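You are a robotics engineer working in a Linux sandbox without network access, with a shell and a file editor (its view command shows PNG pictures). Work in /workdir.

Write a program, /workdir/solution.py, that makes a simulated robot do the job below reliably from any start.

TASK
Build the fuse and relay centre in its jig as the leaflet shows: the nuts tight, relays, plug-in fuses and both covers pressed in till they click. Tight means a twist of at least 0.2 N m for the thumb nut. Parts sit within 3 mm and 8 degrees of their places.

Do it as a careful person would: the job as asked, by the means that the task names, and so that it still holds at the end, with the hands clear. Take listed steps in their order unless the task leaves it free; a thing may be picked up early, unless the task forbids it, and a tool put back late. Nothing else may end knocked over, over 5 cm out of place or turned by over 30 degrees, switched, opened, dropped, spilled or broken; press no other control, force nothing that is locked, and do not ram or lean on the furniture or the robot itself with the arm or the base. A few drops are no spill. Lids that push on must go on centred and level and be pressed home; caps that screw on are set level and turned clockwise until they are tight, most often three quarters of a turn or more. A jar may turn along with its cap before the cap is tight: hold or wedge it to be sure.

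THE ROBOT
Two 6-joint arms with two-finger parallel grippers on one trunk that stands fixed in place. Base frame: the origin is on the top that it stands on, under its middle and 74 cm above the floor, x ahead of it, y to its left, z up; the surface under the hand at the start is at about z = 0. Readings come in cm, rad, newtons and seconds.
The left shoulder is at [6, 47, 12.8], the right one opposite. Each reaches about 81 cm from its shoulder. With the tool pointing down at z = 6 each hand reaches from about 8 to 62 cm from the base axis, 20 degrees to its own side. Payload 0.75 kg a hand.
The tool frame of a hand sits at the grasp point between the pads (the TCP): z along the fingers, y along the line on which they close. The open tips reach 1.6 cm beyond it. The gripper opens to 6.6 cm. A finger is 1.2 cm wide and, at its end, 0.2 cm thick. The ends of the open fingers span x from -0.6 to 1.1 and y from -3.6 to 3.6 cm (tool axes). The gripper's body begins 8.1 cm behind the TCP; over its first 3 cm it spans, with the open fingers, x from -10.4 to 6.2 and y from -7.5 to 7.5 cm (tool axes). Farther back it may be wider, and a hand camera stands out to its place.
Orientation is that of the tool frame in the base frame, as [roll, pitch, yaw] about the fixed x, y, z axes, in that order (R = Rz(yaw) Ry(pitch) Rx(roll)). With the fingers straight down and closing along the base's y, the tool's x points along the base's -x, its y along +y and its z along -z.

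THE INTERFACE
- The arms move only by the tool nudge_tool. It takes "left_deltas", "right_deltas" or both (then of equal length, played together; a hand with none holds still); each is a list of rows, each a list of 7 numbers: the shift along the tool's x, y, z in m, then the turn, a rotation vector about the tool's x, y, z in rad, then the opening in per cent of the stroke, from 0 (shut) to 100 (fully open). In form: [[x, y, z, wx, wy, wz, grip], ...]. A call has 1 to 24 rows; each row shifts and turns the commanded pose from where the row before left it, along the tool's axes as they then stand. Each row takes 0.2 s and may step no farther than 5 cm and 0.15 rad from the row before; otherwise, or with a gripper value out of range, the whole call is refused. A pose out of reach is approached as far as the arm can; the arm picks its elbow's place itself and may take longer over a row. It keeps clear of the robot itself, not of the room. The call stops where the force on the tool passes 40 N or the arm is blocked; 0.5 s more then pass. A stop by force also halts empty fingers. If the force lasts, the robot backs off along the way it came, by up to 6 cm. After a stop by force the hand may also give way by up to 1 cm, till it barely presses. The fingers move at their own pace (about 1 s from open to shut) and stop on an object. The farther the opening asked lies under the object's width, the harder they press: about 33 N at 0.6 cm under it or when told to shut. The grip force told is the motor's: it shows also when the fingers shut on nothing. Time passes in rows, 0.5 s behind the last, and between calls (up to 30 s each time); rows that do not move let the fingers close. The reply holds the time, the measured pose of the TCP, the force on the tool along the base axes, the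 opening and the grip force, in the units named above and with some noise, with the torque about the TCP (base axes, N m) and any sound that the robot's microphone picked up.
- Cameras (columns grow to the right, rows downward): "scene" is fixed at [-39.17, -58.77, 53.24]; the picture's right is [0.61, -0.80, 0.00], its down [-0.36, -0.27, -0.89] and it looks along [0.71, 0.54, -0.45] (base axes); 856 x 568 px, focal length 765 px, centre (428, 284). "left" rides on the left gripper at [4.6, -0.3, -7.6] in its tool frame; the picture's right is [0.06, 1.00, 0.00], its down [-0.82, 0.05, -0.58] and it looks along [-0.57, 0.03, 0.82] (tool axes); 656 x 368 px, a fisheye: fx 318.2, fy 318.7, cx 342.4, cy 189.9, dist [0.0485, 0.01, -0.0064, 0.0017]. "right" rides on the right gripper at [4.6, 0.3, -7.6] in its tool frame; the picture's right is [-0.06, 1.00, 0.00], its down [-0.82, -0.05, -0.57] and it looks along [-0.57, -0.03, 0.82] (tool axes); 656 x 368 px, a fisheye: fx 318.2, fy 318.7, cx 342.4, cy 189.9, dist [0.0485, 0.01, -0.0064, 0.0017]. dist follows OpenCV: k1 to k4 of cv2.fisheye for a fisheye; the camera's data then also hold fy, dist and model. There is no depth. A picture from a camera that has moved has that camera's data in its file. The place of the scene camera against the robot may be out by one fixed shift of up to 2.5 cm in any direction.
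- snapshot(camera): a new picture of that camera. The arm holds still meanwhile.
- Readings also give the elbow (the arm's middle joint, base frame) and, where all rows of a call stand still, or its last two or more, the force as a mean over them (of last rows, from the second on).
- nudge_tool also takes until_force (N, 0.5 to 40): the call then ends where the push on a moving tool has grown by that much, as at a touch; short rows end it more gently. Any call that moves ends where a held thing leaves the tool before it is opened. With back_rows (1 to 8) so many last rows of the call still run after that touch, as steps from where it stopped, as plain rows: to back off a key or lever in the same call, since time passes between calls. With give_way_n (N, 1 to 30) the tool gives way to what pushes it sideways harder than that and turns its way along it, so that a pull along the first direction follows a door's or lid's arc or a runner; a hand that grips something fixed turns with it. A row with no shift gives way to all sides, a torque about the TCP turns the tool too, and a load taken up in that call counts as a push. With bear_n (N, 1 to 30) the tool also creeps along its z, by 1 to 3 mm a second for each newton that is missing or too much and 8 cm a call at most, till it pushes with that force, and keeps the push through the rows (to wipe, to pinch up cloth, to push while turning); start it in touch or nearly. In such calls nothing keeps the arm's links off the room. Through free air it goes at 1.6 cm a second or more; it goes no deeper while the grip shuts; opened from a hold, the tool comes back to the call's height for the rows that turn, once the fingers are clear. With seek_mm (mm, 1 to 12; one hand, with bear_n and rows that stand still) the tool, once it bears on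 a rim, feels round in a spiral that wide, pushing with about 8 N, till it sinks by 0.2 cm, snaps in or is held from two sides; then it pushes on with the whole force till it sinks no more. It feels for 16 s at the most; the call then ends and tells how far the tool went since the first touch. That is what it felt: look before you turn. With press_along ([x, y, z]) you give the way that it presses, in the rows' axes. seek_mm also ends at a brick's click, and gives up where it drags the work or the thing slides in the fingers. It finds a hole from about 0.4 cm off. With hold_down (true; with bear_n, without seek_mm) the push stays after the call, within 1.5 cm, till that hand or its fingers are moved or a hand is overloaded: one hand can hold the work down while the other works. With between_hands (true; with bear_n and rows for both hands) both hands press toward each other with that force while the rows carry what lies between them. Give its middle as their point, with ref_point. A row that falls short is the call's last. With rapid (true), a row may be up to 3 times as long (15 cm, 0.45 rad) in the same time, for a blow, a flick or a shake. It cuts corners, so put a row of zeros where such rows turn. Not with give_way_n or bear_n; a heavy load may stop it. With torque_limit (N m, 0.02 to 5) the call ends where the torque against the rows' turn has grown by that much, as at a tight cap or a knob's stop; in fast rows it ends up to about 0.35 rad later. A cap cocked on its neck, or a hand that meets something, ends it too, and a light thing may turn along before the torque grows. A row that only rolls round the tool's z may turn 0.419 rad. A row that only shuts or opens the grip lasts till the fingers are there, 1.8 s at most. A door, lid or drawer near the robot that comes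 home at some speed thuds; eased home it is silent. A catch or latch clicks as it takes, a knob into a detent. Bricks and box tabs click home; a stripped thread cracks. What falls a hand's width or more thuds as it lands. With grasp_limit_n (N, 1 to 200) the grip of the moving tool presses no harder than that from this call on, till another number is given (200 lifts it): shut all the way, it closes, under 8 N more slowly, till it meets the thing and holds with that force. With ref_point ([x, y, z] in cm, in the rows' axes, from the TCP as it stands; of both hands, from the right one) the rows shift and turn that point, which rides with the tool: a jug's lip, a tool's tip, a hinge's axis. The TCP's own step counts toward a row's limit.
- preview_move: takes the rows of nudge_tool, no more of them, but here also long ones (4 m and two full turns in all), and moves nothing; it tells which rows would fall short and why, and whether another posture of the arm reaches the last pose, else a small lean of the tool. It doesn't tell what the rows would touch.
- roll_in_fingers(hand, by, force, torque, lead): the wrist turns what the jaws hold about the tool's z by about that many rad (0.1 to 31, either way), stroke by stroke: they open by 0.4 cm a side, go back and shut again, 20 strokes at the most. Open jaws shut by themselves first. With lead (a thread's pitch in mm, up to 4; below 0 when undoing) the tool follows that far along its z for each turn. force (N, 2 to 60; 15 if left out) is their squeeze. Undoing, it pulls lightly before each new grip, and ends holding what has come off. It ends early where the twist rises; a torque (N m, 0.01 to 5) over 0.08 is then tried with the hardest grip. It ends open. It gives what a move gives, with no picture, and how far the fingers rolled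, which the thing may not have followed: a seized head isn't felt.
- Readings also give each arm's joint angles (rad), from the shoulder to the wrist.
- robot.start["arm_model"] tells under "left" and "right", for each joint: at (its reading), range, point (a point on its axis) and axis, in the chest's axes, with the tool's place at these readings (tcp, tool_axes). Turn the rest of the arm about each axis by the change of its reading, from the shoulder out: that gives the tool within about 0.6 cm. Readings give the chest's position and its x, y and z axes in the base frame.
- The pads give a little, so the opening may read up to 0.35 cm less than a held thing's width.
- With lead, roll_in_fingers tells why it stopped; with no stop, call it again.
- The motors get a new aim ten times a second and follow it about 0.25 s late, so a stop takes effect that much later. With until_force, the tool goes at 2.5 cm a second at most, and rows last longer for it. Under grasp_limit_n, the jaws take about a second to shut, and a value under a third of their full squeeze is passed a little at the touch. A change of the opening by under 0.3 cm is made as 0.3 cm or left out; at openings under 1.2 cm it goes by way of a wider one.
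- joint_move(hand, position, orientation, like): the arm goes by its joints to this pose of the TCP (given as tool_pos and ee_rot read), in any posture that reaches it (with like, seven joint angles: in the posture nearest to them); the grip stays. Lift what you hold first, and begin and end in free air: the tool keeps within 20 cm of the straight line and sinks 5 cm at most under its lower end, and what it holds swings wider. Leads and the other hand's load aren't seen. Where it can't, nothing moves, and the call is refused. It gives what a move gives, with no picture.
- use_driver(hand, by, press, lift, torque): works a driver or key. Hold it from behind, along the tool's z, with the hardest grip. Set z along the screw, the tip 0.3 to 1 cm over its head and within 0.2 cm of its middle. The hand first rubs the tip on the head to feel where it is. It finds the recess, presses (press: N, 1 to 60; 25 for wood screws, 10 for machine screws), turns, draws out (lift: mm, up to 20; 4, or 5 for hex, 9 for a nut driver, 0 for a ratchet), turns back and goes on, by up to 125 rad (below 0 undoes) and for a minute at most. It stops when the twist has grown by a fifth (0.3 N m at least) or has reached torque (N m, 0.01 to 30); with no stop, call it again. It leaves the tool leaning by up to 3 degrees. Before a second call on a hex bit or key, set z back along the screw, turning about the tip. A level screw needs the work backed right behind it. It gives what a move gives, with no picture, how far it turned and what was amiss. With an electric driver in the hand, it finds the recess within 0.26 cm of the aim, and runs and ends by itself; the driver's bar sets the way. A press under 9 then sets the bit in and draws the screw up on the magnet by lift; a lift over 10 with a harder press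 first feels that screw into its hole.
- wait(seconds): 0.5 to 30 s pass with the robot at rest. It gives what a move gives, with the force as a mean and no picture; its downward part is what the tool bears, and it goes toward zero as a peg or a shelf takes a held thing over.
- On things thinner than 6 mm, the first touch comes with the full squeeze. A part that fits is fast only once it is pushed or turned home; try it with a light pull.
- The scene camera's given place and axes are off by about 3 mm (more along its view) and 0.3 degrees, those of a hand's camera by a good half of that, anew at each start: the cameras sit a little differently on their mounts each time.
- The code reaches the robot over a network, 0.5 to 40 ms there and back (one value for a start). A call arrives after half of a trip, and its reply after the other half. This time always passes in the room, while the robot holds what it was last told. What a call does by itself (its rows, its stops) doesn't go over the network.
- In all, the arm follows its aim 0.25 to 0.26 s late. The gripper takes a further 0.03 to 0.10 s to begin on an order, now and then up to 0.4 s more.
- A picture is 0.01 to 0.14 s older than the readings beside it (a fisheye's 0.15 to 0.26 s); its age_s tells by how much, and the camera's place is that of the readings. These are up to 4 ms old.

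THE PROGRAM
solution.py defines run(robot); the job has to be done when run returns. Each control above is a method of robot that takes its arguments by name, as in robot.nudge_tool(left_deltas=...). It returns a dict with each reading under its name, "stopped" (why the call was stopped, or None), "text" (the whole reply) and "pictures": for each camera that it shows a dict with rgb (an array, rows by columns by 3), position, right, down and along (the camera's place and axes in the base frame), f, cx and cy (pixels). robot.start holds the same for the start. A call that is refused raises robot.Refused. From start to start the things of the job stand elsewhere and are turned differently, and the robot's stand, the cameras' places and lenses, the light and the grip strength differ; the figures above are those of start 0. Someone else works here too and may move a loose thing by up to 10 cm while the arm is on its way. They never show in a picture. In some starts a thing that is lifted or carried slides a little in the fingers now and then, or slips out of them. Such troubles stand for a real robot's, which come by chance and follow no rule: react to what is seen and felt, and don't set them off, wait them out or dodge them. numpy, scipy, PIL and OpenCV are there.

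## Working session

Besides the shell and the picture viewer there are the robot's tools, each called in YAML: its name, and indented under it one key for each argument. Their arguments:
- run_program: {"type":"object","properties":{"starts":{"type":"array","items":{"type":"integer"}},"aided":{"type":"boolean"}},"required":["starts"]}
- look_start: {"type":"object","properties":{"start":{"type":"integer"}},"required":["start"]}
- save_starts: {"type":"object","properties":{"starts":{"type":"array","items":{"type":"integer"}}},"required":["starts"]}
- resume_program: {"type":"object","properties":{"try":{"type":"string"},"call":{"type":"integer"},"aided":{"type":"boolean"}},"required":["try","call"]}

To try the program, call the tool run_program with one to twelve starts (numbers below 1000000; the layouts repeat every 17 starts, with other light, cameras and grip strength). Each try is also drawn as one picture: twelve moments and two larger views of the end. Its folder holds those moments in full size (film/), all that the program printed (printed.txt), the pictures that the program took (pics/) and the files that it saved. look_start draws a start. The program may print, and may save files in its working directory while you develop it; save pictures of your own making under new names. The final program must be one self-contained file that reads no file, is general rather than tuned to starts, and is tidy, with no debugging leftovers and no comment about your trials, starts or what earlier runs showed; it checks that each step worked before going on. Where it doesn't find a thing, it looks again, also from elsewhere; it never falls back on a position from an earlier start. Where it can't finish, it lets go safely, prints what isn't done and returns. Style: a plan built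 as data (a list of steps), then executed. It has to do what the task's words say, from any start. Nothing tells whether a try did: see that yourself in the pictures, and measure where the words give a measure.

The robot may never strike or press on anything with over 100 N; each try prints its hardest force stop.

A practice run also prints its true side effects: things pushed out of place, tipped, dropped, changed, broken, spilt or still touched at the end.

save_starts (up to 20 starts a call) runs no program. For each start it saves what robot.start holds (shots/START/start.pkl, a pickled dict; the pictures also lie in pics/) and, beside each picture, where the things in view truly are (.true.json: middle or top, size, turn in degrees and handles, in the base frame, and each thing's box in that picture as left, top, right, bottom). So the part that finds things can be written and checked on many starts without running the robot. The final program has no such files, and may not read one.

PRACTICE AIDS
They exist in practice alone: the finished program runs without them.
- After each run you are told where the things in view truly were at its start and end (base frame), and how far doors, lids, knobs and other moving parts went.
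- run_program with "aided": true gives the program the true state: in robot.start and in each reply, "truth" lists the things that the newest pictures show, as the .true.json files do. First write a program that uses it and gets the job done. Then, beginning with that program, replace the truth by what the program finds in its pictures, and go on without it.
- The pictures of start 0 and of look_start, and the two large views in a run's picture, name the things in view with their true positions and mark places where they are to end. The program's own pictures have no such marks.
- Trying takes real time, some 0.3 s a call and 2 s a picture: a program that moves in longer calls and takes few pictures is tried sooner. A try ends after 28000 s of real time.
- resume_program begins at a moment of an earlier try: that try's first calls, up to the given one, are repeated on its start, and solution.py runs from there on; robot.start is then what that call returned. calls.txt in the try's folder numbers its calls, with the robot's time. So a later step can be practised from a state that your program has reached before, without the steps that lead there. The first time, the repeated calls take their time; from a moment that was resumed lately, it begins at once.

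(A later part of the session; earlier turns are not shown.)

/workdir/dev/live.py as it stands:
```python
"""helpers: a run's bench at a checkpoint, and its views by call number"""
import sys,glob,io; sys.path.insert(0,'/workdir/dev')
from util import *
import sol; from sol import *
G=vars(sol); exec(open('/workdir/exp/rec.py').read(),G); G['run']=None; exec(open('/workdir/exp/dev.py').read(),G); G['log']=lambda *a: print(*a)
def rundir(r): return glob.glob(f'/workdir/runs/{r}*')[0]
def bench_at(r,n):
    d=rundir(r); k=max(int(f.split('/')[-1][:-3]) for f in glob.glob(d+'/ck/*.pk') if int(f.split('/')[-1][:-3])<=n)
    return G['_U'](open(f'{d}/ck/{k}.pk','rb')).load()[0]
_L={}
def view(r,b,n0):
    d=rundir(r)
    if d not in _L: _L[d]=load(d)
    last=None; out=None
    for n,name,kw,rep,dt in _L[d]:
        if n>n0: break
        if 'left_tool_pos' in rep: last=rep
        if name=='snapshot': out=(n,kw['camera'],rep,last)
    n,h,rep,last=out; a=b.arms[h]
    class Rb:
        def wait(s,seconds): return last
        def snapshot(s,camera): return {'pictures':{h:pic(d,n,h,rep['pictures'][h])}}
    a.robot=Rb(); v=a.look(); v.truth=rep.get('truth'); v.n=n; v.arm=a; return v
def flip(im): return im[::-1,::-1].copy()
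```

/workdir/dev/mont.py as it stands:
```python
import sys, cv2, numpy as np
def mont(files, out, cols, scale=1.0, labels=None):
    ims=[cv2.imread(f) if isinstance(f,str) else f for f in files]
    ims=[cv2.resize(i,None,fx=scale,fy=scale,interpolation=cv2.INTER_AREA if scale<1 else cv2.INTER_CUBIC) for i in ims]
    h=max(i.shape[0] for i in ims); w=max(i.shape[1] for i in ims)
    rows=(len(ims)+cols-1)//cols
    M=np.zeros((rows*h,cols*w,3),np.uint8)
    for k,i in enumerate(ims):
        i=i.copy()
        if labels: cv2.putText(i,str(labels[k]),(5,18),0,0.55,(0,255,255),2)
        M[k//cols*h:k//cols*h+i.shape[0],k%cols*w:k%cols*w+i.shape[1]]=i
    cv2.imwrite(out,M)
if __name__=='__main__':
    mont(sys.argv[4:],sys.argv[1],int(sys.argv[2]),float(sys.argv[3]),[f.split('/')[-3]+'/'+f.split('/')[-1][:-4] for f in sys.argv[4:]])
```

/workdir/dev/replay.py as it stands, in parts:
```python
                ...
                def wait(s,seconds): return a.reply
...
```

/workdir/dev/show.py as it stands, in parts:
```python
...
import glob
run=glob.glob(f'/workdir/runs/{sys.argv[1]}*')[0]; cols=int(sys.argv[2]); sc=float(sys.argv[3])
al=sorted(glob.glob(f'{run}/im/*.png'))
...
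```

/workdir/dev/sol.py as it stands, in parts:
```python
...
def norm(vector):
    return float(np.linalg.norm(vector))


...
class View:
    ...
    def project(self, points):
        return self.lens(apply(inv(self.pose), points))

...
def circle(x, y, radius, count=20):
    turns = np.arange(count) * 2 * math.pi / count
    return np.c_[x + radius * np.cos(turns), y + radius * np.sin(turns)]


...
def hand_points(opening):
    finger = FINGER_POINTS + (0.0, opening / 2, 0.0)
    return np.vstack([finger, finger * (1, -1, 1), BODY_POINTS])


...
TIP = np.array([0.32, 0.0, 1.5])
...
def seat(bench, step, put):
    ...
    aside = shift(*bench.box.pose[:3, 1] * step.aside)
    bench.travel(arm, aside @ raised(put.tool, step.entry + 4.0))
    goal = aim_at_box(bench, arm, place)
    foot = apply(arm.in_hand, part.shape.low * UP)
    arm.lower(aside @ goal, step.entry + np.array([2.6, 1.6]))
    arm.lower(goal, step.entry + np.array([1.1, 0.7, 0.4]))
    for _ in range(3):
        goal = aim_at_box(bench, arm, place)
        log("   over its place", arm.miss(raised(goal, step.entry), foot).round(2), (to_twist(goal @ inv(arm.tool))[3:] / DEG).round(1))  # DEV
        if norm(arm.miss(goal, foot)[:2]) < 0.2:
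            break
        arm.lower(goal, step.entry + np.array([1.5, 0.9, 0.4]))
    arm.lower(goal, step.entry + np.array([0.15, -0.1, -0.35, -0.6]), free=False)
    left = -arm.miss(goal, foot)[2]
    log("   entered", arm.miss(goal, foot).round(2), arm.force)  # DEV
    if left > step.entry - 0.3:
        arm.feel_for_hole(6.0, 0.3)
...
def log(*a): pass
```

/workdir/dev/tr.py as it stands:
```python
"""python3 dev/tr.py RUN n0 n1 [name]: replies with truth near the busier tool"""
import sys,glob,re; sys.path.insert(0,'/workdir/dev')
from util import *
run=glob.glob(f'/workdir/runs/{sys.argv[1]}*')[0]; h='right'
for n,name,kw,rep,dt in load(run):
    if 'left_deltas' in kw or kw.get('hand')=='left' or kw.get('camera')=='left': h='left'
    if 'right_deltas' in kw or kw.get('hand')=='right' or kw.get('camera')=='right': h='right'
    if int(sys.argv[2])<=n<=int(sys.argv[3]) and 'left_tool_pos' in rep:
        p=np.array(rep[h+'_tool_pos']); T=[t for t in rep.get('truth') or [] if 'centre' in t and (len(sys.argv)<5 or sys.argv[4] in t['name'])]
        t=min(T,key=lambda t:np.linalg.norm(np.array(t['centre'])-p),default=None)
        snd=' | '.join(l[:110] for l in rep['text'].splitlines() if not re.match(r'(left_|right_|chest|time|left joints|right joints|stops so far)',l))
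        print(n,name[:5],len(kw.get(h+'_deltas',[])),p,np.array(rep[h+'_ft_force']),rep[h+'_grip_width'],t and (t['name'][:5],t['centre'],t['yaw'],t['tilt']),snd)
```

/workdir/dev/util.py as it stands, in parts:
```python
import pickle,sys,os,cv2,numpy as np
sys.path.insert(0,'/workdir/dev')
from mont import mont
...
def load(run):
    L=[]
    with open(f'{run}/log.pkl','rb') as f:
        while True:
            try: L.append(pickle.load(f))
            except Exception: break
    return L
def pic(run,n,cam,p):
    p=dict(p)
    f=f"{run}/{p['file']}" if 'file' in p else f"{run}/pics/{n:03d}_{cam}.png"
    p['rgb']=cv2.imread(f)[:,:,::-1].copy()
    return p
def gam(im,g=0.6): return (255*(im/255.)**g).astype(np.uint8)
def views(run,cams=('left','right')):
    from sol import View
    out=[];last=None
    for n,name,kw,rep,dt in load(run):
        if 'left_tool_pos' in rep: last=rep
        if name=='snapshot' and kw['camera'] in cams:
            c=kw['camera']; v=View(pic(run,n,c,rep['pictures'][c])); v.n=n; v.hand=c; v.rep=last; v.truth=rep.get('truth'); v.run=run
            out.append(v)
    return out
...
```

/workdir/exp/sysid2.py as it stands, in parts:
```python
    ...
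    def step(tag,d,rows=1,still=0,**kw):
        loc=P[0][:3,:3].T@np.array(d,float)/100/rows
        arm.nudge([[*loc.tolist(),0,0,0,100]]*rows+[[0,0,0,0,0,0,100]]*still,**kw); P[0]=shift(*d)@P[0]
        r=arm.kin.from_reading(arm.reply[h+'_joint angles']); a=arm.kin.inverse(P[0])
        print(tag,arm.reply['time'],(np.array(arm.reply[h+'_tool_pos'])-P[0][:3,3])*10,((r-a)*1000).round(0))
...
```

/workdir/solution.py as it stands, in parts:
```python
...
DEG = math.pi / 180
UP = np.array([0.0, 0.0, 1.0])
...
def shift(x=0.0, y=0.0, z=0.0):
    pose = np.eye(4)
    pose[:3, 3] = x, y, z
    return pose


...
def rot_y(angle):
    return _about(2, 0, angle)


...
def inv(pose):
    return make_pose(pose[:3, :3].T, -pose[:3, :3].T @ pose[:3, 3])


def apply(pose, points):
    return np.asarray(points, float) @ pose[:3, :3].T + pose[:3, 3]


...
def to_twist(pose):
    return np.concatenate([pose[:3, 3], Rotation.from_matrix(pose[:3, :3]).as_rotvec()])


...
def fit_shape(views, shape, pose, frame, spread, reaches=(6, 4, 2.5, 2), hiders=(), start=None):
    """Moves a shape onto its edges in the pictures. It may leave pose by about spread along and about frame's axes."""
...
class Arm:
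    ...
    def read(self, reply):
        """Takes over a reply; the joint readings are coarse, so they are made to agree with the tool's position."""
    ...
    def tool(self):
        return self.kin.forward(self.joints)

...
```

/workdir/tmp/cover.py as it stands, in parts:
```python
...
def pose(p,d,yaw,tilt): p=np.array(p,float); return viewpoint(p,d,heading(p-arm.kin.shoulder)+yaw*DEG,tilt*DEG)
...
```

View /workdir/tmp/m.png

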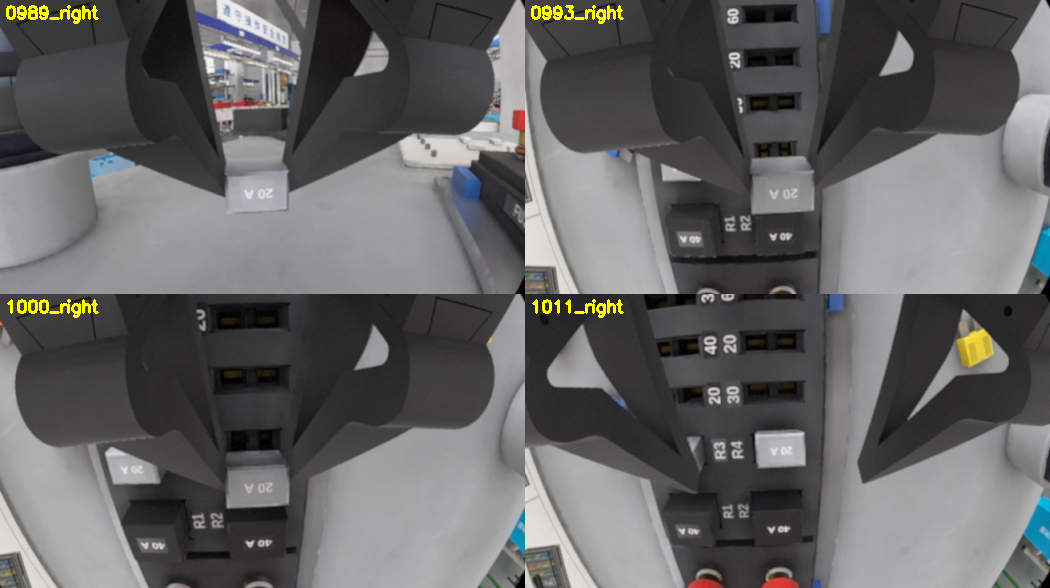

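```bash
cd /workdir && cat > dev/seats.py <<'E'
"""python3 dev/seats.py RUNPREFIX [mintilt]: true tilt of parts as they enter, with the in-hand corrections"""
import sys,glob,re; sys.path.insert(0,'/workdir/dev')
from util import *
lim=float(sys.argv[2]) if len(sys.argv)>2 else 4; A=[]
for run in sorted(glob.glob(f'/workdir/runs/{sys.argv[1]}*')):
    R={n:rep for n,name,kw,rep,dt in load(run) if rep.get('truth')}; ih=[]
    for l in open(run+'/log.txt'):
        n=int(l.split()[0]) if l.split()[0].isdigit() else 0; v=[float(x) for x in re.findall(r'-?\d+\.\d*',l[l.find('['):])] if '[' in l else []
        if 'CKPT' in l: step=l[10:].split(' t=')[0]
        if '  shut' in l: ih=[]
        if 'in hand' in l: ih.append((v[0],v[2],v[4]*57.3,float(l.split()[3])))
        if 'over its place' in l and n in R or 'over its place' in l and n+1 in R:
            rep=R.get(n+1,R.get(n)); hand=min(('left','right'),key=lambda h: rep[h+'_tool_pos'][2]); p=np.array(rep[hand+'_tool_pos'])
            ts=[t for t in rep['truth'] if t.get('centre') and t['centre'][2]>4.75 and t['name'].split()[-1] in step]
            if not ts: continue
            t=min(ts,key=lambda t: np.linalg.norm(t['centre']-p)); I=np.array(ih); A.append((step.split(',')[0],t['tilt'],I[:,2].sum()))
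            if t['tilt']>=lim or abs(I[:,2].sum())>=lim or np.abs(I[:,:2]).max()>.2: print(run[-7:],n,step[:18],'tilt',t['tilt'],' '.join('(%.2f %.2f %.0f s%.2f)'%i for i in ih))
for k in sorted({a[0] for a in A}): x=np.array([a[1:] for a in A if a[0]==k]); print(k,len(x),'tilt',np.percentile(x[:,0],[50,90,100]),'corr',np.percentile(x[:,1],[0,10,50,90,100]).round(0))
E
python3 dev/seats.py 034
```

```text
_start1 663 thumb nut 1, near  tilt 4 (-0.06 0.03 2 s0.77) (0.00 0.01 1 s0.83) (-0.00 -0.00 0 s0.82)
_start1 1005 power relay, far r tilt 3 (-0.06 0.00 -1 s0.76) (-0.17 0.32 -4 s0.62) (0.03 -0.04 0 s0.70)
_start1 1213 power relay, near  tilt 3 (-0.08 0.01 0 s0.76) (-0.13 0.47 -2 s0.62) (0.02 -0.03 0 s0.59)
start10 393 thumb nut 1, near  tilt 4 (-0.01 -0.02 0 s0.72) (0.00 0.02 1 s0.81) (-0.01 0.01 1 s0.82)
start10 492 thumb nut 2, far r tilt 4 (-0.02 0.00 1 s0.78) (0.02 -0.04 1 s0.85) (-0.00 -0.01 0 s0.84)
start11 140 busbar tilt 1 (0.02 0.20 1 s0.63) (0.00 0.02 -0 s0.65) (0.01 -0.03 -0 s0.65)
start12 636 thumb nut 2, near  tilt 4 (-0.04 0.04 2 s0.77) (0.00 0.00 2 s0.80) (-0.01 -0.00 0 s0.79)
_start3 266 thumb nut 1, far r tilt 12 (-0.03 0.05 -1 s0.51) (0.02 -0.04 -0 s0.55) (0.01 -0.03 -0 s0.58)
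_start3 583 thumb nut 2, near  tilt 4 (-0.04 0.04 2 s0.76) (0.02 -0.04 1 s0.80) (0.00 -0.00 0 s0.79)
_start5 419 thumb nut 1, near  tilt 4 (-0.07 0.00 1 s0.69) (0.02 -0.02 0 s0.79) (0.00 -0.01 -0 s0.79)
_start5 624 thumb nut 2, near  tilt 4 (-0.02 0.03 0 s0.73) (0.03 -0.06 1 s0.80) (-0.00 0.00 -0 s0.78)
_start5 722 power relay, far r tilt 5 (-0.07 0.05 -1 s0.85) (-0.06 0.08 -1 s0.66) (0.12 -0.02 -3 s0.59)
_start5 1000 micro relay, near  tilt 12 (-0.17 -0.06 -13 s0.49) (0.10 -0.09 1 s0.51) (0.03 0.00 1 s0.50)
_start6 720 thumb nut 2, near  tilt 4 (-0.04 0.03 0 s0.76) (-0.01 0.02 2 s0.82) (-0.01 0.00 1 s0.83)
_start6 725 thumb nut 2, near  tilt 4 (-0.04 0.03 0 s0.76) (-0.01 0.02 2 s0.82) (-0.01 0.00 1 s0.83) (0.00 -0.00 -0 s0.82)
_start7 402 thumb nut 1, near  tilt 4 (0.00 -0.00 1 s0.79) (0.01 -0.01 1 s0.82) (-0.01 0.00 0 s0.81)
_start9 592 thumb nut 2, near  tilt 3 (-0.07 0.12 4 s0.69) (0.03 -0.04 2 s0.79) (0.00 -0.01 1 s0.80)
100 A strip fuse 13 tilt [1. 1. 1.] corr [0. 0. 1. 1. 1.]
150 A strip fuse 12 tilt [1. 1. 1.] corr [0. 1. 1. 2. 2.]
30 A fuse 1 tilt [2. 2. 2.] corr [-2. -2. -2. -2. -2.]
busbar 11 tilt [1. 1. 1.] corr [-1. -0.  1.  1.  2.]
micro relay 10 tilt [ 2.  3. 12.] corr [-11.  -4.  -1.  -0.   0.]
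power relay 14 tilt [2. 3. 5.] corr [-5. -4. -2. -1.  2.]
thumb nut 1 16 tilt [ 3.  4. 12.] corr [-1.  1.  2.  3.  3.]
thumb nut 2 18 tilt [3. 4. 4.] corr [-1.  0.  2.  4.  6.]
```

```bash
cd /workdir && cat > dev/rerun.py <<'E'
"""replays a run's own solution.py against its logged replies, from a checkpoint; G = its globals, to hook into.
   G,go=prepare('034_start5'); G['f']=...; go(n0,n1)"""
import sys,glob,io,time,types; sys.path.insert(0,'/workdir/dev')
from util import *
class Done(BaseException): pass
def prepare(r,quiet=True):
    d='/workdir/runs/'+r; L=[e for e in load(d) if not e[1].startswith('note')]
    mod=types.ModuleType('solution'); sys.modules['solution']=mod; G=vars(mod); exec(compile(open(d+'/solution.py').read(),d+'/solution.py','exec'),G)
    by={e[0]:e for e in L}
    def full(e):
        rep=dict(e[3]); rep['pictures']={c:pic(d,e[0],c,p) for c,p in rep.get('pictures',{}).items() if 'file' in p and (e[1] in('snapshot','start'))}; return rep
    class Fake:
        class Refused(Exception): pass
        def __init__(s): s.n=0; s.start=full(L[0]); s.end=1e9
        def __getattr__(s,name):
            if name.startswith('_'): raise AttributeError(name)
            def call(**kw):
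                s.n+=1
                if s.n>s.end or s.n not in by: raise Done
                e=by[s.n]
                if e[1]!=name: print('DIVERGED',s.n,name,e[1]); raise Done
                if 'refused' in e[3]: raise s.Refused(e[3]['refused'])
                s.last=full(e); return s.last
            return call
    R=Fake(); G['_R'][0]=R; G['R']=R; G['by']=by
    G['log']=(lambda *a: None) if quiet else (lambda *a: print(R.n,*a))
    def ck(bench,done,step):
        rep=R.wait(seconds=.5); G['STEP']=step
        for a in bench.arms.values(): a.read(rep)
    G['checkpoint']=ck
    def go(n0=0,n1=1e9):
        ks=[k for k in (int(os.path.basename(f)[:-3]) for f in glob.glob(d+'/ck/*.pk')) if k<=n0]; R.end=n1
        if ks:
            class U(G['_U']):
                def find_class(s,m,n): return G[n] if n in G and m not in sys.builtin_module_names and not m.startswith(('numpy','collections','scipy')) else super().find_class(m,n)
            b,done,n=U(open(f'{d}/ck/{max(ks)}.pk','rb')).load(); R.n=n-1; G['resumed']=lambda r:(b,done); G['B']=b
        else:
            R.n=0; b=G['Bench'](R); G['resumed']=lambda r:(b,{}); G['B']=b
        try: G['_run'](R)
        except Done: pass
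        return G['B']
    return G,go
E
cat > tmp/ih.py <<'E'
import sys; sys.path.insert(0,'dev')
from rerun import *
def test(r,n0,n1):
    G,go=prepare(r); globals().update({k:G[k] for k in 'shift rot_y inv apply fit_shape to_twist angle_between UP DEG'.split()}); old=G['see_in_hand']; S={}
    def hook(arm,view,shape):
        if S.get('hold') is not arm.hold: S.update(hold=arm.hold,first=arm.in_hand.copy())
        kind=arm.held.kind; pose=view.tool@S['first']; frame=view.tool@shift(*apply(S['first'],kind.core)); out=[]
        for sl in [np.eye(4),rot_y(-.25),rot_y(.25),shift(*frame[:3,:3].T@(0,0,-.5))]:
            f=fit_shape([view],shape,frame@sl@inv(frame)@pose,frame,(0.2,0.05,0.15,0.01,0.02,0.015),(10,6,4,3)); t=to_twist(inv(frame)@f.pose@inv(pose)@frame)
            out.append('(%.2f %.2f %3.0f s%.2f/%.0f)'%(t[0],t[2],t[4]/DEG,f.score,f.seen))
        print(r[4:],G['R'].n,kind.name[:8],*out); return old(arm,view,shape)
    G['see_in_hand']=hook; go(n0,n1)
test('034_start5',942,1100); test('034_start1',949,1010); test('034_start1',1162,1360); test('034_start3',230,270)
E
OMP_NUM_THREADS=1 python3 tmp/ih.py
```

```text
start5 962 micro re (0.00 0.13   0 s0.53/86) (0.06 0.02 -14 s0.44/71) (-0.04 0.14  14 s0.37/81) (-0.06 0.29   0 s0.51/86)
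start5 965 micro re (0.00 0.18  -0 s0.58/86) (0.05 0.06 -14 s0.49/71) (-0.05 0.16  14 s0.41/81) (-0.05 0.27   0 s0.58/86)
start5 989 micro re (-0.05 0.06  -0 s0.40/41) (-0.18 -0.08 -14 s0.49/49) (0.20 0.02  14 s0.40/38) (0.52 0.43   0 s0.21/34)
start5 993 micro re (0.02 0.06  -0 s0.72/42) (-0.12 -0.05 -14 s0.48/49) (0.25 0.06  14 s0.53/25) (-0.08 0.27  -1 s0.71/43)
start5 1000 micro re (0.04 0.01   0 s0.75/42) (-0.10 -0.09 -14 s0.36/50) (0.25 0.24  16 s0.48/37) (-0.06 0.23  -1 s0.74/43)
start5 1082 20 A fus (-0.02 0.06  -0 s0.73/71) (0.02 0.06 -14 s0.50/68) (0.10 -0.24  14 s0.55/61) (-0.07 0.16  -1 s0.73/71)
start5 1085 20 A fus (-0.03 0.08  -0 s0.76/71) (0.01 0.08 -14 s0.52/68) (0.09 -0.24  14 s0.58/61) (-0.08 0.17  -1 s0.77/71)
start1 969 power re (0.08 -0.08   0 s0.58/59) (-0.27 -0.00 -14 s0.52/62) (-0.17 -0.06  14 s0.36/53) (-0.10 0.41  -0 s0.34/64)
start1 972 power re (0.06 -0.04   1 s0.71/59) (-0.28 0.02 -14 s0.60/61) (0.14 0.03  14 s0.38/53) (-0.21 0.27  -1 s0.61/62)
start1 994 power re (-0.05 -0.01  -1 s0.75/54) (-0.10 -0.08 -14 s0.43/56) (0.14 0.01  14 s0.49/32) (0.33 0.38  -0 s0.47/46)
start1 998 power re (-0.07 -0.01  -1 s0.47/54) (-0.12 -0.19 -14 s0.42/55) (0.11 -0.00  14 s0.37/32) (-0.15 0.13  -1 s0.48/55)
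start1 1005 power re (-0.07 -0.01  -0 s0.52/54) (-0.14 -0.03 -14 s0.49/57) (-0.15 -0.01  14 s0.42/31) (-0.14 0.13  -1 s0.52/55)
start1 1175 power re (-0.05 0.08   0 s0.60/96) (-0.04 -0.12 -14 s0.42/82) (-0.07 0.14  14 s0.36/97) (-0.09 0.16   1 s0.61/95)
start1 1179 power re (-0.05 0.09   0 s0.60/95) (-0.04 -0.12 -14 s0.35/82) (-0.03 0.08  14 s0.34/97) (-0.09 0.15   1 s0.61/95)
start1 1202 power re (-0.08 0.01   0 s0.76/54) (-0.13 -0.12 -14 s0.44/55) (0.09 0.06  14 s0.65/32) (0.26 0.33  -0 s0.46/45)
start1 1206 power re (-0.01 0.12   1 s0.49/54) (-0.11 -0.08 -14 s0.46/57) (0.20 -0.24  15 s0.39/32) (-0.16 0.37  -1 s0.58/55)
start1 1213 power re (0.01 0.08   1 s0.52/54) (0.03 -0.08 -15 s0.38/56) (-0.03 0.05  14 s0.39/33) (-0.13 0.32  -1 s0.59/55)
start1 1255 micro re (0.00 0.00  -0 s0.68/66) (0.12 -0.13 -14 s0.37/62) (0.01 -0.13  14 s0.58/44) (-0.10 0.27  -1 s0.58/66)
start1 1258 micro re (0.00 -0.00  -0 s0.72/66) (0.14 -0.14 -14 s0.42/62) (0.01 -0.13  14 s0.61/44) (-0.10 0.27  -1 s0.58/66)
start1 1280 micro re (-0.02 0.03  -0 s0.51/42) (-0.23 -0.07 -14 s0.45/49) (0.30 0.11  15 s0.53/38) (0.46 0.39   0 s0.31/33)
start1 1284 micro re (-0.01 -0.02  -1 s0.76/42) (-0.19 -0.17 -14 s0.48/49) (0.22 0.05  14 s0.50/36) (-0.12 0.21  -2 s0.80/42)
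start1 1291 micro re (-0.01 -0.02  -1 s0.80/42) (-0.17 -0.01 -14 s0.53/49) (0.22 0.06  14 s0.48/36) (-0.12 0.20  -2 s0.83/42)
start1 1338 micro re (-0.11 -0.03  -0 s0.78/41) (0.08 0.07 -14 s0.39/38) (0.09 0.13  14 s0.66/35) (0.34 0.32   0 s0.42/34)
start1 1342 micro re (-0.17 0.04   0 s0.80/40) (0.07 0.07 -14 s0.47/38) (0.08 0.00  14 s0.54/35) (-0.29 0.26  -1 s0.86/41)
start1 1349 micro re (-0.17 0.04   0 s0.78/40) (0.23 -0.12 -15 s0.54/41) (0.07 0.04  14 s0.53/33) (-0.29 0.26  -1 s0.84/41)
start3 213 100 A st (-0.01 0.01  -0 s0.46/81) (-0.02 0.06 -14 s0.44/81) (-0.00 -0.16  14 s0.28/70) (-0.14 0.56   0 s0.38/83)
start3 216 100 A st (-0.01 -0.03  -0 s0.77/81) (0.03 0.00 -14 s0.50/81) (0.03 -0.21  13 s0.42/70) (-0.07 0.40   0 s0.40/82)
start3 223 100 A st (-0.01 -0.03   0 s0.75/81) (0.03 0.00 -14 s0.47/81) (0.03 -0.21  13 s0.42/70) (-0.06 0.39   0 s0.38/85)
start3 255 thumb nu (-0.04 0.05   0 s0.52/49) (0.08 -0.06 -14 s0.54/43) (-0.04 -0.02  14 s0.39/48) (0.28 0.25   0 s0.08/47)
start3 259 thumb nu (-0.01 -0.01  -0 s0.55/48) (0.11 -0.11 -14 s0.58/43) (-0.03 -0.03  14 s0.43/48) (-0.11 0.21  -0 s0.41/50)
start3 266 thumb nu (-0.00 -0.02   0 s0.58/47) (0.10 -0.12 -14 s0.59/43) (-0.00 -0.07  14 s0.44/48) (-0.11 0.17  -0 s0.43/49)
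```

```bash
cd /workdir && cat > dev/slides.py <<'E'
"""python3 dev/slides.py RUNPREFIX: true slides of held parts (step changes in the tool frame)"""
import sys,re; sys.path.insert(0,'/workdir/dev')
from live import *
import live; live.rundir=lambda r:r
for run in sorted(glob.glob(f'/workdir/runs/{sys.argv[1]}*')):
    try: b=bench_at(run,200)
    except Exception as e: continue
    L={e[0]:e for e in load(run)}; lines=open(run+'/log.txt').read().splitlines(); out=[]; cnt=0
    for i,l in enumerate(lines):
        if '  shut' not in l: continue
        n0=int(l.split()[0]); hand='left' if 'left_deltas' in L[n0][2] else 'right'; a=b.arms[hand]; w=L[n0][3][hand+'_grip_width']; prev=None; cnt+=1; rows=[]
        for n in range(n0,n0+60):
            if n not in L: break
            rep=L[n][3]
            if 'left_tool_pos' not in rep or not rep.get('truth'): continue
            if rep[hand+'_grip_width']>w+.25: break
            a.read(rep); T=a.tool; tip=apply(T,TIP); ts=[t for t in rep['truth'] if t.get('centre') and (prev is None or t['name']==prev)]
            if not ts: continue
            t=min(ts,key=lambda t:norm(t['centre']-tip))
            if prev is None:
                if norm(t['centre']-tip)>2.2: break
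                prev=t['name']; v0=T[:3,:3].T@(t['centre']-tip)
            rows.append((n,np.array(t['centre'])-tip-T[:3,:3]@v0,t['tilt'],rep[hand+'_grip_width']))
        for r0,r1 in zip(rows,rows[1:]):
            d=r1[1]-r0[1]
            if (abs(d[2])>.24 or norm(d)>.5) : out.append('   %d %s d=%s tilt %s->%s w%.2f'%(r1[0],prev[:9],d.round(2),r0[2],r1[2],r1[3]))
    print(run[-11:],cnt,'picks'); print('\n'.join(out[:8]))
E
OMP_NUM_THREADS=1 python3 dev/slides.py 034
```

```text
/034_start1 31 picks
   130 copper bu d=[-0.43 -0.29  0.06] tilt 10->0 w1.72
   525 thumb nut d=[-1.28 -0.2   0.29] tilt 62->0 w2.44
   550 thumb nut d=[-1.5   0.32 -0.01] tilt 0->8 w2.44
   653 thumb nut d=[-0.88  0.33 -0.11] tilt 0->2 w2.46
   748 thumb nut d=[-0.53 -0.37  0.01] tilt 0->2 w2.46
   843 thumb nut d=[-1.36  0.02  0.02] tilt 0->2 w2.44
   868 thumb nut d=[-1.36  0.47 -0.02] tilt 0->8 w2.44
   995 power rel d=[-0.53  0.17  0.11] tilt 90->32 w2.69
034_start10 28 picks
   802 micro rel d=[-0.05 -0.02 -0.34] tilt 90->91 w2.09
   1170 plug-in f d=[ 0.21 -0.1  -0.4 ] tilt 90->74 w2.79
   1280 plug-in f d=[0.18 0.06 0.24] tilt 90->1 w2.79
   1360 plug-in f d=[0.31 0.03 0.36] tilt 90->1 w2.79
034_start11 20 picks
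   128 copper bu d=[-0.02 -0.04 -0.27] tilt 0->1 w1.71
   131 copper bu d=[-1.37  0.   -0.05] tilt 1->0 w1.71
   173 strip fus d=[-0.77 -0.33 -0.16] tilt 0->2 w1.59
   255 strip fus d=[-0.65  0.6  -0.25] tilt 0->25 w1.59
   282 strip fus d=[-0.54 -0.26 -0.34] tilt 0->1 w1.59
   329 thumb nut d=[-0.99 -0.22 -0.06] tilt 1->2 w2.46
   426 thumb nut d=[-1.27  0.27 -0.12] tilt 0->1 w2.46
   712 power rel d=[-1.14  0.07  0.24] tilt 66->58 w2.70
034_start12 18 picks
   195 strip fus d=[ 0.59 -0.42 -0.08] tilt 1->1 w1.57
   809 power rel d=[-0.03 -0.42  0.28] tilt 90->90 w2.69
   834 power rel d=[-0.09  0.32 -0.3 ] tilt 90->32 w2.69
/034_start2 3 picks
   172 strip fus d=[-0.28 -0.67 -0.17] tilt 1->1 w1.60
/034_start3 21 picks
   256 thumb nut d=[0.2  0.54 0.3 ] tilt 61->9 w2.63
   351 thumb nut d=[0.61 0.17 0.02] tilt 0->1 w2.47
   867 micro rel d=[0.08 0.09 0.32] tilt 90->1 w2.09
/034_start4 0 picks

/034_start5 28 picks
   161 copper bu d=[-1.84  0.6  -0.03] tilt 0->14 w1.72
   162 copper bu d=[0.89 0.8  0.18] tilt 14->1 w1.72
   207 strip fus d=[-0.7  -0.42  0.02] tilt 8->1 w1.58
   249 strip fus d=[-0.82 -0.32 -0.09] tilt 0->1 w1.60
   291 thumb nut d=[-0.03  0.75 -0.28] tilt 0->3 w2.50
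   316 thumb nut d=[-2.    0.53  0.21] tilt 0->1 w2.47
   410 thumb nut d=[-1.56  0.4  -0.04] tilt 1->3 w2.45
   614 thumb nut d=[-1.82  0.71  0.11] tilt 0->5 w2.47
/034_start6 29 picks
   685 thumb nut d=[ 0.47 -0.49 -0.22] tilt 0->2 w2.48
   905 power rel d=[0.46 0.43 0.32] tilt 90->1 w2.70
   966 micro rel d=[0.18 0.1  0.25] tilt 90->1 w2.08
   1213 plug-in f d=[-0.26  0.1   0.27] tilt 90->54 w2.79
   1270 plug-in f d=[ 0.14  0.58 -0.04] tilt 90->90 w2.79
   1463 plug-in f d=[-0.54  0.25  0.03] tilt 90->49 w2.79
   1464 plug-in f d=[0.62 0.22 0.09] tilt 49->4 w2.79
   1521 plug-in f d=[-0.28  0.74 -0.08] tilt 90->81 w2.79
/034_start7 7 picks
   130 copper bu d=[-0.68  0.16  0.18] tilt 16->0 w1.72
   273 thumb nut d=[ 0.72  0.33 -0.35] tilt 0->1 w2.49
   298 thumb nut d=[-0.29  0.37  0.35] tilt 0->2 w2.48
   393 thumb nut d=[-0.58 -0.17  0.03] tilt 0->3 w2.45
/034_start8 3 picks
   214 strip fus d=[-0.06  0.63  0.03] tilt 4->1 w1.60
/034_start9 26 picks
   742 power rel d=[0.49 0.08 0.18] tilt 90->11 w2.71
   984 plug-in f d=[ 0.06  0.05 -0.25] tilt 90->3 w2.78
   1126 plug-in f d=[ 0.7   0.07 -0.2 ] tilt 90->90 w2.78
   1152 plug-in f d=[0.51 0.13 0.02] tilt 90->31 w2.78
   1215 plug-in f d=[ 0.71 -0.29 -0.08] tilt 90->89 w2.78
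   1240 plug-in f d=[0.6  0.05 0.17] tilt 90->22 w2.78
   1300 plug-in f d=[ 0.77 -0.09  0.01] tilt 90->83 w2.78
   1327 plug-in f d=[0.67 0.06 0.08] tilt 90->22 w2.78
```

```bash
cd /workdir && python3 dev/tr.py 034_start1 1004 1012 power | cut -c1-120; python3 dev/tr.py 034_start1 1132 1141 power | cut -c1-120; cat > tmp/ih2.py <<'E'
import sys; sys.path.insert(0,'dev')
from rerun import *
ims=[]
def test(r,n0,n1,want):
    G,go=prepare(r); old=G['see_in_hand']
    def hook(arm,view,shape):
        before=arm.in_hand.copy(); out=old(arm,view,shape)
        if G['R'].n in want:
            im=gam(view.image[:,:,::-1],.45); im=cv2.resize(im,None,fx=4,fy=4,interpolation=cv2.INTER_CUBIC)
            for P,c in ((before,(0,255,0)),(arm.in_hand,(0,0,255))):
                px=(view.project(G['apply'](view.tool@P,shape.corners[:8]))+.5)*4
                for p in px: cv2.circle(im,tuple(np.int32(p)),3,c,-1)
            c=np.int32(px.mean(0)); ims.append(im[max(0,c[1]-230):c[1]+230,c[0]-210:c[0]+210][::-1,::-1].copy())
        return out
    G['see_in_hand']=hook; go(n0,n1)
test('034_start1',949,1010,(994,998,1005))
mont(ims,'tmp/m.png',3,1,['']*3)
E
OMP_NUM_THREADS=1 python3 tmp/ih2.py
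```

```text
1004 nudge 2 [ 28.05 -11.16   7.51] [ 3.1  4.8 32.2] 1.05 ('power', [27.8, -6.9, 3.7], -90.0, 0) 
1005 nudge 2 [ 28.02 -11.16   7.43] [ 2.2  5.1 36.7] 1.05 ('power', [27.8, -6.9, 3.7], -90.0, 0) 
1006 nudge 2 [ 28.02 -11.14   7.04] [-0.9 -2.4 -1.2] 1.05 ('power', [27.8, -6.9, 3.7], -90.0, 0) heard: snap | stopped i
1007 joint 0 [ 28.05 -11.19   7.04] [ 0.  -2.  -1.2] 1.05 ('power', [27.8, -6.9, 3.7], -90.0, 0) 
1008 nudge 2 [ 27.99 -11.2    9.85] [ 0.4  0.6 -4.7] 1.05 ('power', [27.8, -6.9, 3.7], -90.0, 0) 
1009 wait 0 [ 27.97 -11.21   9.95] [ 0.   0.3 -4.7] 1.05 ('power', [27.8, -6.9, 3.7], -90.0, 0) 
1010 nudge 6 [19.88 -6.37  6.71] [-1.7 -7.4 -0.3] 6.6 ('power', [27.8, -6.9, 3.7], -90.0, 0) 
1011 wait 0 [19.89 -6.38  6.58] [-3.  -7.2  1. ] 6.6 ('power', [27.8, -6.9, 3.7], -90.0, 0) 
1132 nudge 1 [ 11.21 -12.96   2.63] [0.7 1.  2.6] 4.5 ('power', [27.8, -6.8, 3.7], -90.0, 0) 
1133 nudge 1 [ 11.17 -13.04   2.21] [ 0.7 -0.5  2.5] 4.5 ('power', [27.8, -6.8, 3.7], -90.0, 0) 
1134 nudge 1 [ 11.13 -13.     2.2 ] [0.3 0.  4.5] 2.79 ('power', [27.8, -6.8, 3.7], -90.0, 0) 
1135 nudge 3 [ 11.09 -13.09   5.21] [-0.7  0.2 -4.1] 2.79 ('power', [27.8, -6.8, 3.7], -90.0, 0) 
1136 wait 0 [ 11.11 -13.08   5.28] [-1.  -1.2 -4.3] 2.79 ('power', [27.8, -6.8, 3.7], -90.0, 0) 
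1138 nudge 24 [ 20.05 -11.62   9.85] [ 4.1  4.6 -2.3] 2.79 ('power', [27.8, -6.8, 3.7], -90.0, 0) 
1139 nudge 16 [ 28.02 -15.63  10.04] [0.  0.2 2.5] 2.79 ('power', [27.8, -6.8, 3.7], -90.0, 0) 
1140 wait 0 [ 28.01 -15.74   9.84] [1.  0.1 2.8] 2.79 ('power', [27.8, -6.8, 3.7], -90.0, 0) 
```

View /workdir/tmp/m.png

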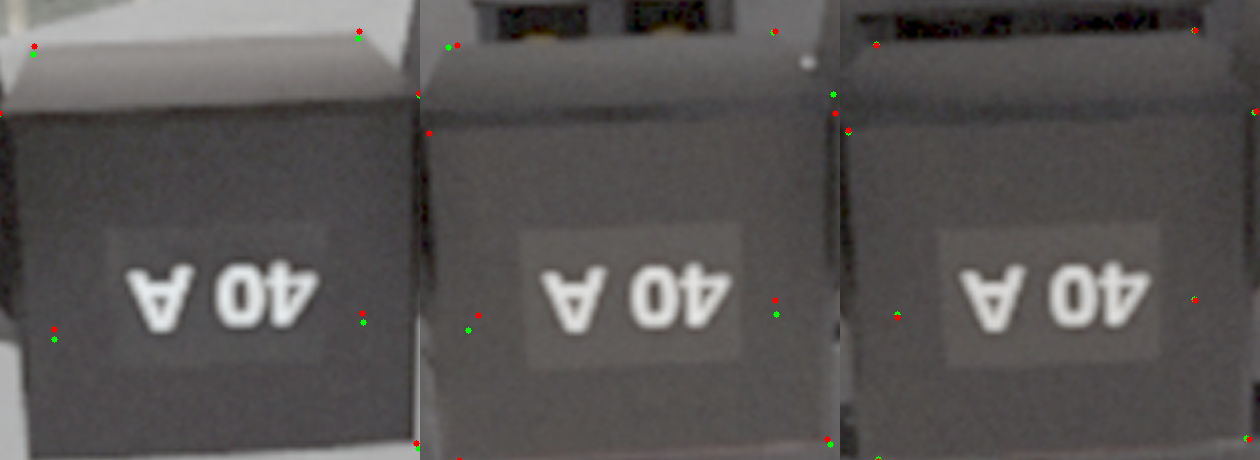

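```bash
cd /workdir && cat src/62_find.py src/63_spot.py src/65_recognise.py; cat dev/ed.py
```

```text
# ---------------------------------------------------------------- finding things on the table

TABLE = (-3.0, 72.0), (-58.0, 58.0)


def level_slopes(views, grid, paint):
    """Where a paint rises sharply on a level grid, along x and y, as most pictures have it."""
    total, count = np.zeros(grid.shape[:2] + (2,), np.float32), np.zeros(grid.shape[:2], np.float32)
    for view in views:
        pixels = view.project(grid)
        known = cv2.erode(view.shows(pixels).astype(np.float32), np.ones((5, 5))) * (view.steepness(grid) > 0.4)
        amount = cv2.GaussianBlur(np.log(sample(view.image, pixels) + 8) @ np.float32(PROBES[paint]), (0, 0), 0.8)
        slope = np.stack(np.gradient(amount), -1)
        total += slope * (known / (np.linalg.norm(slope, axis=-1) + 0.06))[..., None]
        count += known
    total /= count[..., None] + 1.0
    return total - cv2.GaussianBlur(total, (0, 0), 3.0)


def search_outlines(views, solids, yaws, region, things):
    """The likeliest poses on the table for a thing, by the level, centred rectangles on top of its solids."""
    step, fields = 0.3, []
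    for solid in solids:
        corner = solid.corners.max(0)
        grid = level_grid(*region, corner[2], step)
        fields.append((level_slopes(views, grid, solid.paint), corner[:2]))
    floor = (grid * (1, 1, 0) + 0.2 * UP)[::3, ::3]
    taken = np.min([thing.bodies.distance(floor.reshape(-1, 3)) for thing in things], axis=0).reshape(floor.shape[:2]) < 0.7
    free = 1 - cv2.resize(np.float32(taken), grid.shape[1::-1])
    matches = []
    for yaw in yaws:
        match = np.zeros(grid.shape[:2], np.float32)
        for slopes, half in fields:
            reach = int(norm(half) / step) + 3
            around = apply(rot_z(-yaw), level_grid((-reach, reach + 1), (-reach, reach + 1), 0.0, 1.0) * step)
            inside = np.clip(np.min(half - np.abs(around[..., :2]), -1) / (1.5 * step), -1, 1)
            for k, kernel in enumerate(np.gradient(inside / half.sum())):
                match += cv2.filter2D(slopes[..., k] * free, -1, np.float32(kernel), borderType=cv2.BORDER_CONSTANT)
        place = np.unravel_index(np.argmax(match * free), match.shape)
        matches.append((match[place] * step / 8, shift(*grid[place][:2]) @ rot_z(yaw)))
    return sorted(matches, key=lambda match: -match[0])


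def find_standing(views, shape, solids, things, yaws):
    """The best fit of a large thing that stands level on the table."""
    floor = shift(z=-shape.low[2])
    fits = []
    for _, pose in search_outlines(views, [solid.moved(floor) for solid in solids], np.array(yaws) * DEG, TABLE, things)[:2]:
        near = [view for view in views if view.steepness(pose[:3, 3]) > 0.45]
        hiders = [thing.bodies for thing in things if thing.shape.opaque]
        for turn in (0.0, math.pi) if len(shape.solids) + shape.is_mark.sum() > 2 else (0.0,):
            start = pose @ rot_z(turn) @ floor
            fits.append(fit_shape(near, shape, start, start, (0.5, 0.5, 0.02, 0.002, 0.002, 0.05), (6, 3, 2), hiders))
    return max(fits, key=lambda fit: fit.score)
# Each paint's colour, as the logarithms of red over green and of green over blue.
HUES = {"red": (1.55, 0.1), "yellow": (0.2, 1.75), "orange": (0.76, 1.2), "copper": (0.67, 0.63),
        "green": (-1.12, 0.8), "blue": (-0.8, -0.73), "purple": (0.6, -0.95)}
# Each grey paint: the logarithm of its brightness against the table's, how far that may be off,
# how much lighter it is than a ring round it, and that ring's radius.
GREYS = {"dark": (-1.6, 0.9, -0.7, 2.5), "plain": (0.05, 0.5, 0.15, 1.7), "bright": (0.4, 0.5, 0.4, 1.7)}
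LEVELS = (0.6, 1.4, 2.2, 3.1, 4.2, 5.2)


@functools.lru_cache(40)
def table_brightness(view):
    pixels = view.project(level_grid(*TABLE, 0.0, 2.0).reshape(-1, 3))
    return float(np.percentile(np.append(sample(view.grey, pixels[view.shows(pixels)]), 120.0), 60))


def tones(view, pixels):
    """At each pixel, the logarithms of red over green, of green over blue and of its brightness over the table's."""
    red, green, blue = np.moveaxis(np.log(sample(view.image, pixels) + 8), -1, 0)
    return red - green, green - blue, (red + green + blue) / 3 - math.log(table_brightness(view) + 8)


def likeness(paint, first, second, level):
    """How much such tones look like a colour (0 to 1); for the grey paints, how bright they are."""
    if paint in GREYS:
        return level + np.maximum(np.abs(first), np.abs(second)) * (1.0 if paint == "dark" else -1.5)
    a, b = (part / math.hypot(*HUES[paint]) ** 2 for part in HUES[paint])
    along, across = a * first + b * second, b * first - a * second
    return np.clip(4 * along - 1.6, 0, 1) * np.clip(1.8 - 9 * np.abs(across), 0, 1) * np.clip(5 - 3 * along, 0, 1)


def stand_out(paint, middle, ring):
    """How well a spot stands out in a paint, from the likeness in its middle and on a ring round it."""
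    if paint in HUES:
        return middle
    level, leeway, contrast, _ = GREYS[paint]
    lighter = np.clip((middle - np.array(list(ring))) / contrast, -1, 1).mean(0)
    return np.clip(lighter, 0, 1) ** 2 * np.clip(2 - 2 * np.abs(middle - level) / leeway, 0, 1)


def ring_for(paint):
    return circle(0, 0, GREYS[paint][3] if paint in GREYS else 1.7, 12)


def agreement(views, paint, place, things):
    """How well a spot stands out in those pictures in which nothing hides it."""
    points = place + np.c_[np.vstack([circle(0, 0, 0.55, 6), ring_for(paint)]), np.zeros(18)]
    hiders = [thing.bodies for thing in things if thing.shape.opaque and thing.near(place, 25)]
    merits = []
    for view in views:
        pixels = view.project(points)
        if view.steepness(place) > 0.5 and view.shows(pixels[:6]).all():
            if not any(bodies.hide(points[:6], view.pose[:3, 3]).any() for bodies in hiders):
                values = likeness(paint, *tones(view, pixels))
                merits.append(stand_out(paint, values[:6].mean(), values[6:]))
    return float(sum(merits) / (len(merits) + 0.5))


def spots(views, kinds, things, region=TABLE):
    """Places where the pictures agree on something small in a kind's paint: (how well, kind, place), the best first."""
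    step = 0.4
    grids = np.stack([level_grid(*region, level, step) for level in LEVELS])
    room = np.stack([cv2.resize(np.min([[thing.bodies.distance(row) for row in grid[::2, ::2]] for thing in things], axis=0),
                                grid.shape[1::-1]) for grid in grids])
    total, count = np.zeros((len(kinds),) + room.shape, np.float32), np.zeros(room.shape, np.float32)
    for view in views:
        for level, grid in enumerate(grids):
            pixels = view.project(grid)
            weight, seen = view.shows(pixels) & (view.steepness(grid) > 0.5), tones(view, pixels)
            count[level] += weight
            for kind, own in zip(kinds, total):
                values = likeness(kind.paint, *seen)
                ring = (np.roll(values, offset, (0, 1)) for offset in np.round(ring_for(kind.paint) / step).astype(int))
                own[level] += weight * stand_out(kind.paint, cv2.GaussianBlur(values, (0, 0), 0.5 / step), ring)
    found = []
    for kind, own in zip(kinds, total):
        merit = ndimage.gaussian_filter(own / (count + 0.7), 0.5) * (room > 0.27 * np.min(kind.shape.high - kind.shape.low))
        peaks = (merit == ndimage.maximum_filter(merit, 7)) & (merit > 0.1)
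        for place in grids[peaks][np.argsort(-merit[peaks])[:8]]:
            found.append((agreement(views, kind.paint, place, things), kind, place))
    return sorted(found, key=lambda spot: -spot[0])
# ---------------------------------------------------------------- telling how a part lies

LEVEL, LEANING = (0.5, 0.5, 0.4, 0.01, 0.01, 0.2), (0.4, 0.4, 0.4, 0.2, 0.2, 0.2)


def reaches_for(views, point, lengths):
    """Lengths at a point, as numbers of pixels."""
    scale = np.mean([view.focal[0] / norm(view.pose[:3, 3] - point) for view in views])
    return [max(2.0, round(2 * length * scale) / 2) for length in lengths]


def refit(views, kind, pose, hiders, spread=LEANING, lengths=(0.35, 0.2, 0.12, 0.08)):
    core = apply(pose, kind.core)
    return fit_shape(views, kind.shape, pose, shift(*core), spread, reaches_for(views, core, lengths), hiders)


def turn_between(kind, a, b):
    """The angle between two poses of a part, but for the turns that leave it the same."""
    traces = [np.trace(a[:3, :3].T @ b[:3, :3] @ turn[:3, :3]) for turn in kind.turns]
    return math.acos(float(np.clip((max(traces) - 1) / 2, -1, 1)))


def leans(kind, pose):
    """How far a part leans from each of its ways to lie on a level top."""
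    up = pose[2, :3] if len(kind.turns) <= 2 else np.array([math.hypot(*pose[2, :2]), 0.0, pose[2, 2]])
    return [min(angle_between(rest[2, :3] * sign, up) for sign in ((1, 1, 1), (-1, -1, 1))) for rest in kind.rests]


def oddness(kind, pose, things):
    """How far a part would have to reach into things, or to hover, to lie like this."""
    points = apply(pose, kind.points)
    if pose[2, 2] > 0.98 and any(norm(apply(inv(thing.pose), pose[:3, 3])[:2] - hole) < 0.6 for thing in things for hole in thing.shape.holes):
        return 0.0
    beside, below = clearance(things, points), float(points[:, 2].min())
    odd = max(0.0, -min(beside, below) - 0.15) + max(0.0, min(beside, below) - 0.25)
    return odd + (min(0.5, max(0.0, beside - 0.35)) if min(leans(kind, pose)) > 8 * DEG else 0.0)


def aligned(views, kind, pose, hiders):
    """The pictures, each shifted by the little that makes it agree with the others about a part."""
    shifted = [copy.copy(view) for view in views]
    for view in shifted:
        fit = refit([view], kind, pose, hiders, (0.12, 0.12, 0.03, 0.002, 0.002, 0.01), (0.25, 0.12))
        view.pose = pose @ inv(fit.pose) @ view.pose
    return shifted


def recognise(pictures, kind, core, things):
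    """The best fit of a kind of part about a place; its doubt is how well another way of lying fits, from 0 to 1."""
    things = [thing for thing in things if thing.near(core, 12)]
    hiders, views = [thing.bodies for thing in things if thing.shape.opaque], pictures

    def judged(fit):
        fit.worth = fit.seen * max(0.01, fit.score - 0.15) * math.exp(-0.5 * min(1.0, oddness(kind, fit.pose, things)))
        return fit

    def refined(poses, spread, count):
        rough = [judged(refit(views[:3], kind, pose, hiders, spread, (0.5, 0.25))) for pose in poses]
        chosen = []
        for fit in sorted(rough, key=lambda fit: -fit.worth):
            if len(chosen) < count and not any(turn_between(kind, fit.pose, other) < 15 * DEG for other in chosen):
                chosen.append(fit.pose)
        return [judged(refit(views, kind, pose, hiders)) for pose in chosen]

    def variants(pose):
        middle = shift(*apply(pose, kind.core))
        tipped = [middle @ rot_z(yaw * DEG) @ rot_x(0.4) @ rot_z(-yaw * DEG) @ inv(middle) @ pose for yaw in range(0, 360, 60)]
        turned = [pose @ shift(*kind.core) @ turn @ shift(*-kind.core) for turn in QUARTER_TURNS]
        return tipped + turned + [pose @ shift(*offset) for offset in 0.8 * np.vstack([np.eye(3), -np.eye(3)])]

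    seeds = [shift(*core) @ rot_z(yaw * DEG) @ rest @ shift(*-kind.core) for rest in kind.rests
             for yaw in np.arange(0, 360 / len(kind.turns) if abs(rest[2, 2]) > 0.99 else 360, 20)]
    fits = refined(seeds, LEVEL, 6)
    if max(fit.score for fit in fits) < 0.45:
        fits += refined([seed @ shift(*kind.core) @ tip @ shift(*-kind.core) for seed in seeds[:18]
                         for tip in (rot_y(0.45), rot_y(-0.45), rot_z(0.45), rot_z(-0.45))], LEANING, 5)
    for _ in range(3):
        best = max(fits, key=lambda fit: fit.worth)
        views = aligned(pictures, kind, best.pose, hiders)
        best = judged(refit(views, kind, best.pose, hiders, lengths=(0.12, 0.08)))
        fits = [best] + refined(variants(best.pose), LEANING, 5)
        if max(fit.worth for fit in fits) <= 1.03 * best.worth:
            break
    best = max(fits, key=lambda fit: fit.worth)
    best.doubt = max([fit.worth / (best.worth + 1e-6) for fit in fits if turn_between(kind, fit.pose, best.pose) > 30 * DEG] + [0.0])
    return best
import re
def sub(f,a,b,n=1):
    f='/workdir/src/'+f if '/' not in f else f
    s=open(f).read(); assert s.count(a)>=1,(f,a); open(f,'w').write(s.replace(a,b,n))
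def func(f,name,new,indent=''):
    """replace a whole def"""
    f='/workdir/src/'+f; s=open(f).read()
    m=re.search(rf'^{indent}def {name}\(.*?(?=^{indent}[^\s]|\Z)' if not indent else rf'^{indent}def {name}\(.*?(?=^{indent}[^\s]|^[^\s]|\Z)',s,re.S|re.M); assert m,name
    tail=re.search(r'\n*\Z',m.group(0)).group(0)
    open(f,'w').write(s[:m.start()]+(new.strip('\n')+tail if new else '')+s[m.end():])
```

```bash
cd /workdir && cat > tmp/pr3.py <<'E'
import sys,re; sys.path.insert(0,'dev')
from util import *; from sol import *
S,K=pickle.load(open('tmp/self.pkl','rb'))
B=[(K[h],pose,q,h) for h,p,pose,q in S if p is False and q is not None]
P=np.array([shift(*-k.shoulder*(1,1,0))@pose for k,pose,q,h in B])
for op in (6.6,3.3):
  HP=hand_points(op)
  W=np.einsum('nij,pj->npi',P[:,:3,:3],HP)+P[:,None,:3,3]
  for H in (3,4.4,5.5,7):
    for sc in (1,.8):
      d=np.hypot(np.hypot(W[...,0],W[...,1]),sc*np.maximum(0,W[...,2]-H)).min(1); print(op,H,sc,np.percentile(d,[5,25,50,75,90,95,99]).round(1))
E
OMP_NUM_THREADS=1 python3 tmp/pr3.py
```

```text
6.6 3 1 [10.2 11.4 12.1 12.6 12.9 13.  13.5]
6.6 3 0.8 [ 9.3 10.7 11.5 12.1 12.5 12.6 12.8]
6.6 4.4 1 [ 9.4 10.8 11.5 12.1 12.4 12.5 12.7]
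6.6 4.4 0.8 [ 8.6 10.1 11.  11.8 12.1 12.2 12.4]
6.6 5.5 1 [ 8.8 10.3 11.1 11.8 12.1 12.2 12.4]
6.6 5.5 0.8 [ 8.   9.6 10.7 11.5 11.9 12.  12.1]
6.6 7 1 [ 8.   9.6 10.6 11.4 11.8 11.9 12.1]
6.6 7 0.8 [ 7.4  9.  10.3 11.2 11.7 11.8 12. ]
3.3 3 1 [10.2 11.7 12.6 13.4 14.1 14.3 14.5]
3.3 3 0.8 [ 9.4 11.  11.8 12.7 13.5 13.7 14.1]
3.3 4.4 1 [ 9.5 11.1 12.  12.9 13.5 13.7 14. ]
3.3 4.4 0.8 [ 8.6 10.3 11.3 12.3 13.  13.2 13.7]
3.3 5.5 1 [ 8.8 10.6 11.5 12.4 13.1 13.3 13.7]
3.3 5.5 0.8 [ 8.1  9.8 11.  12.  12.7 13.  13.4]
3.3 7 1 [ 8.   9.8 11.  12.  12.7 12.9 13.3]
3.3 7 0.8 [ 7.4  9.2 10.5 11.6 12.5 12.7 13.1]
```

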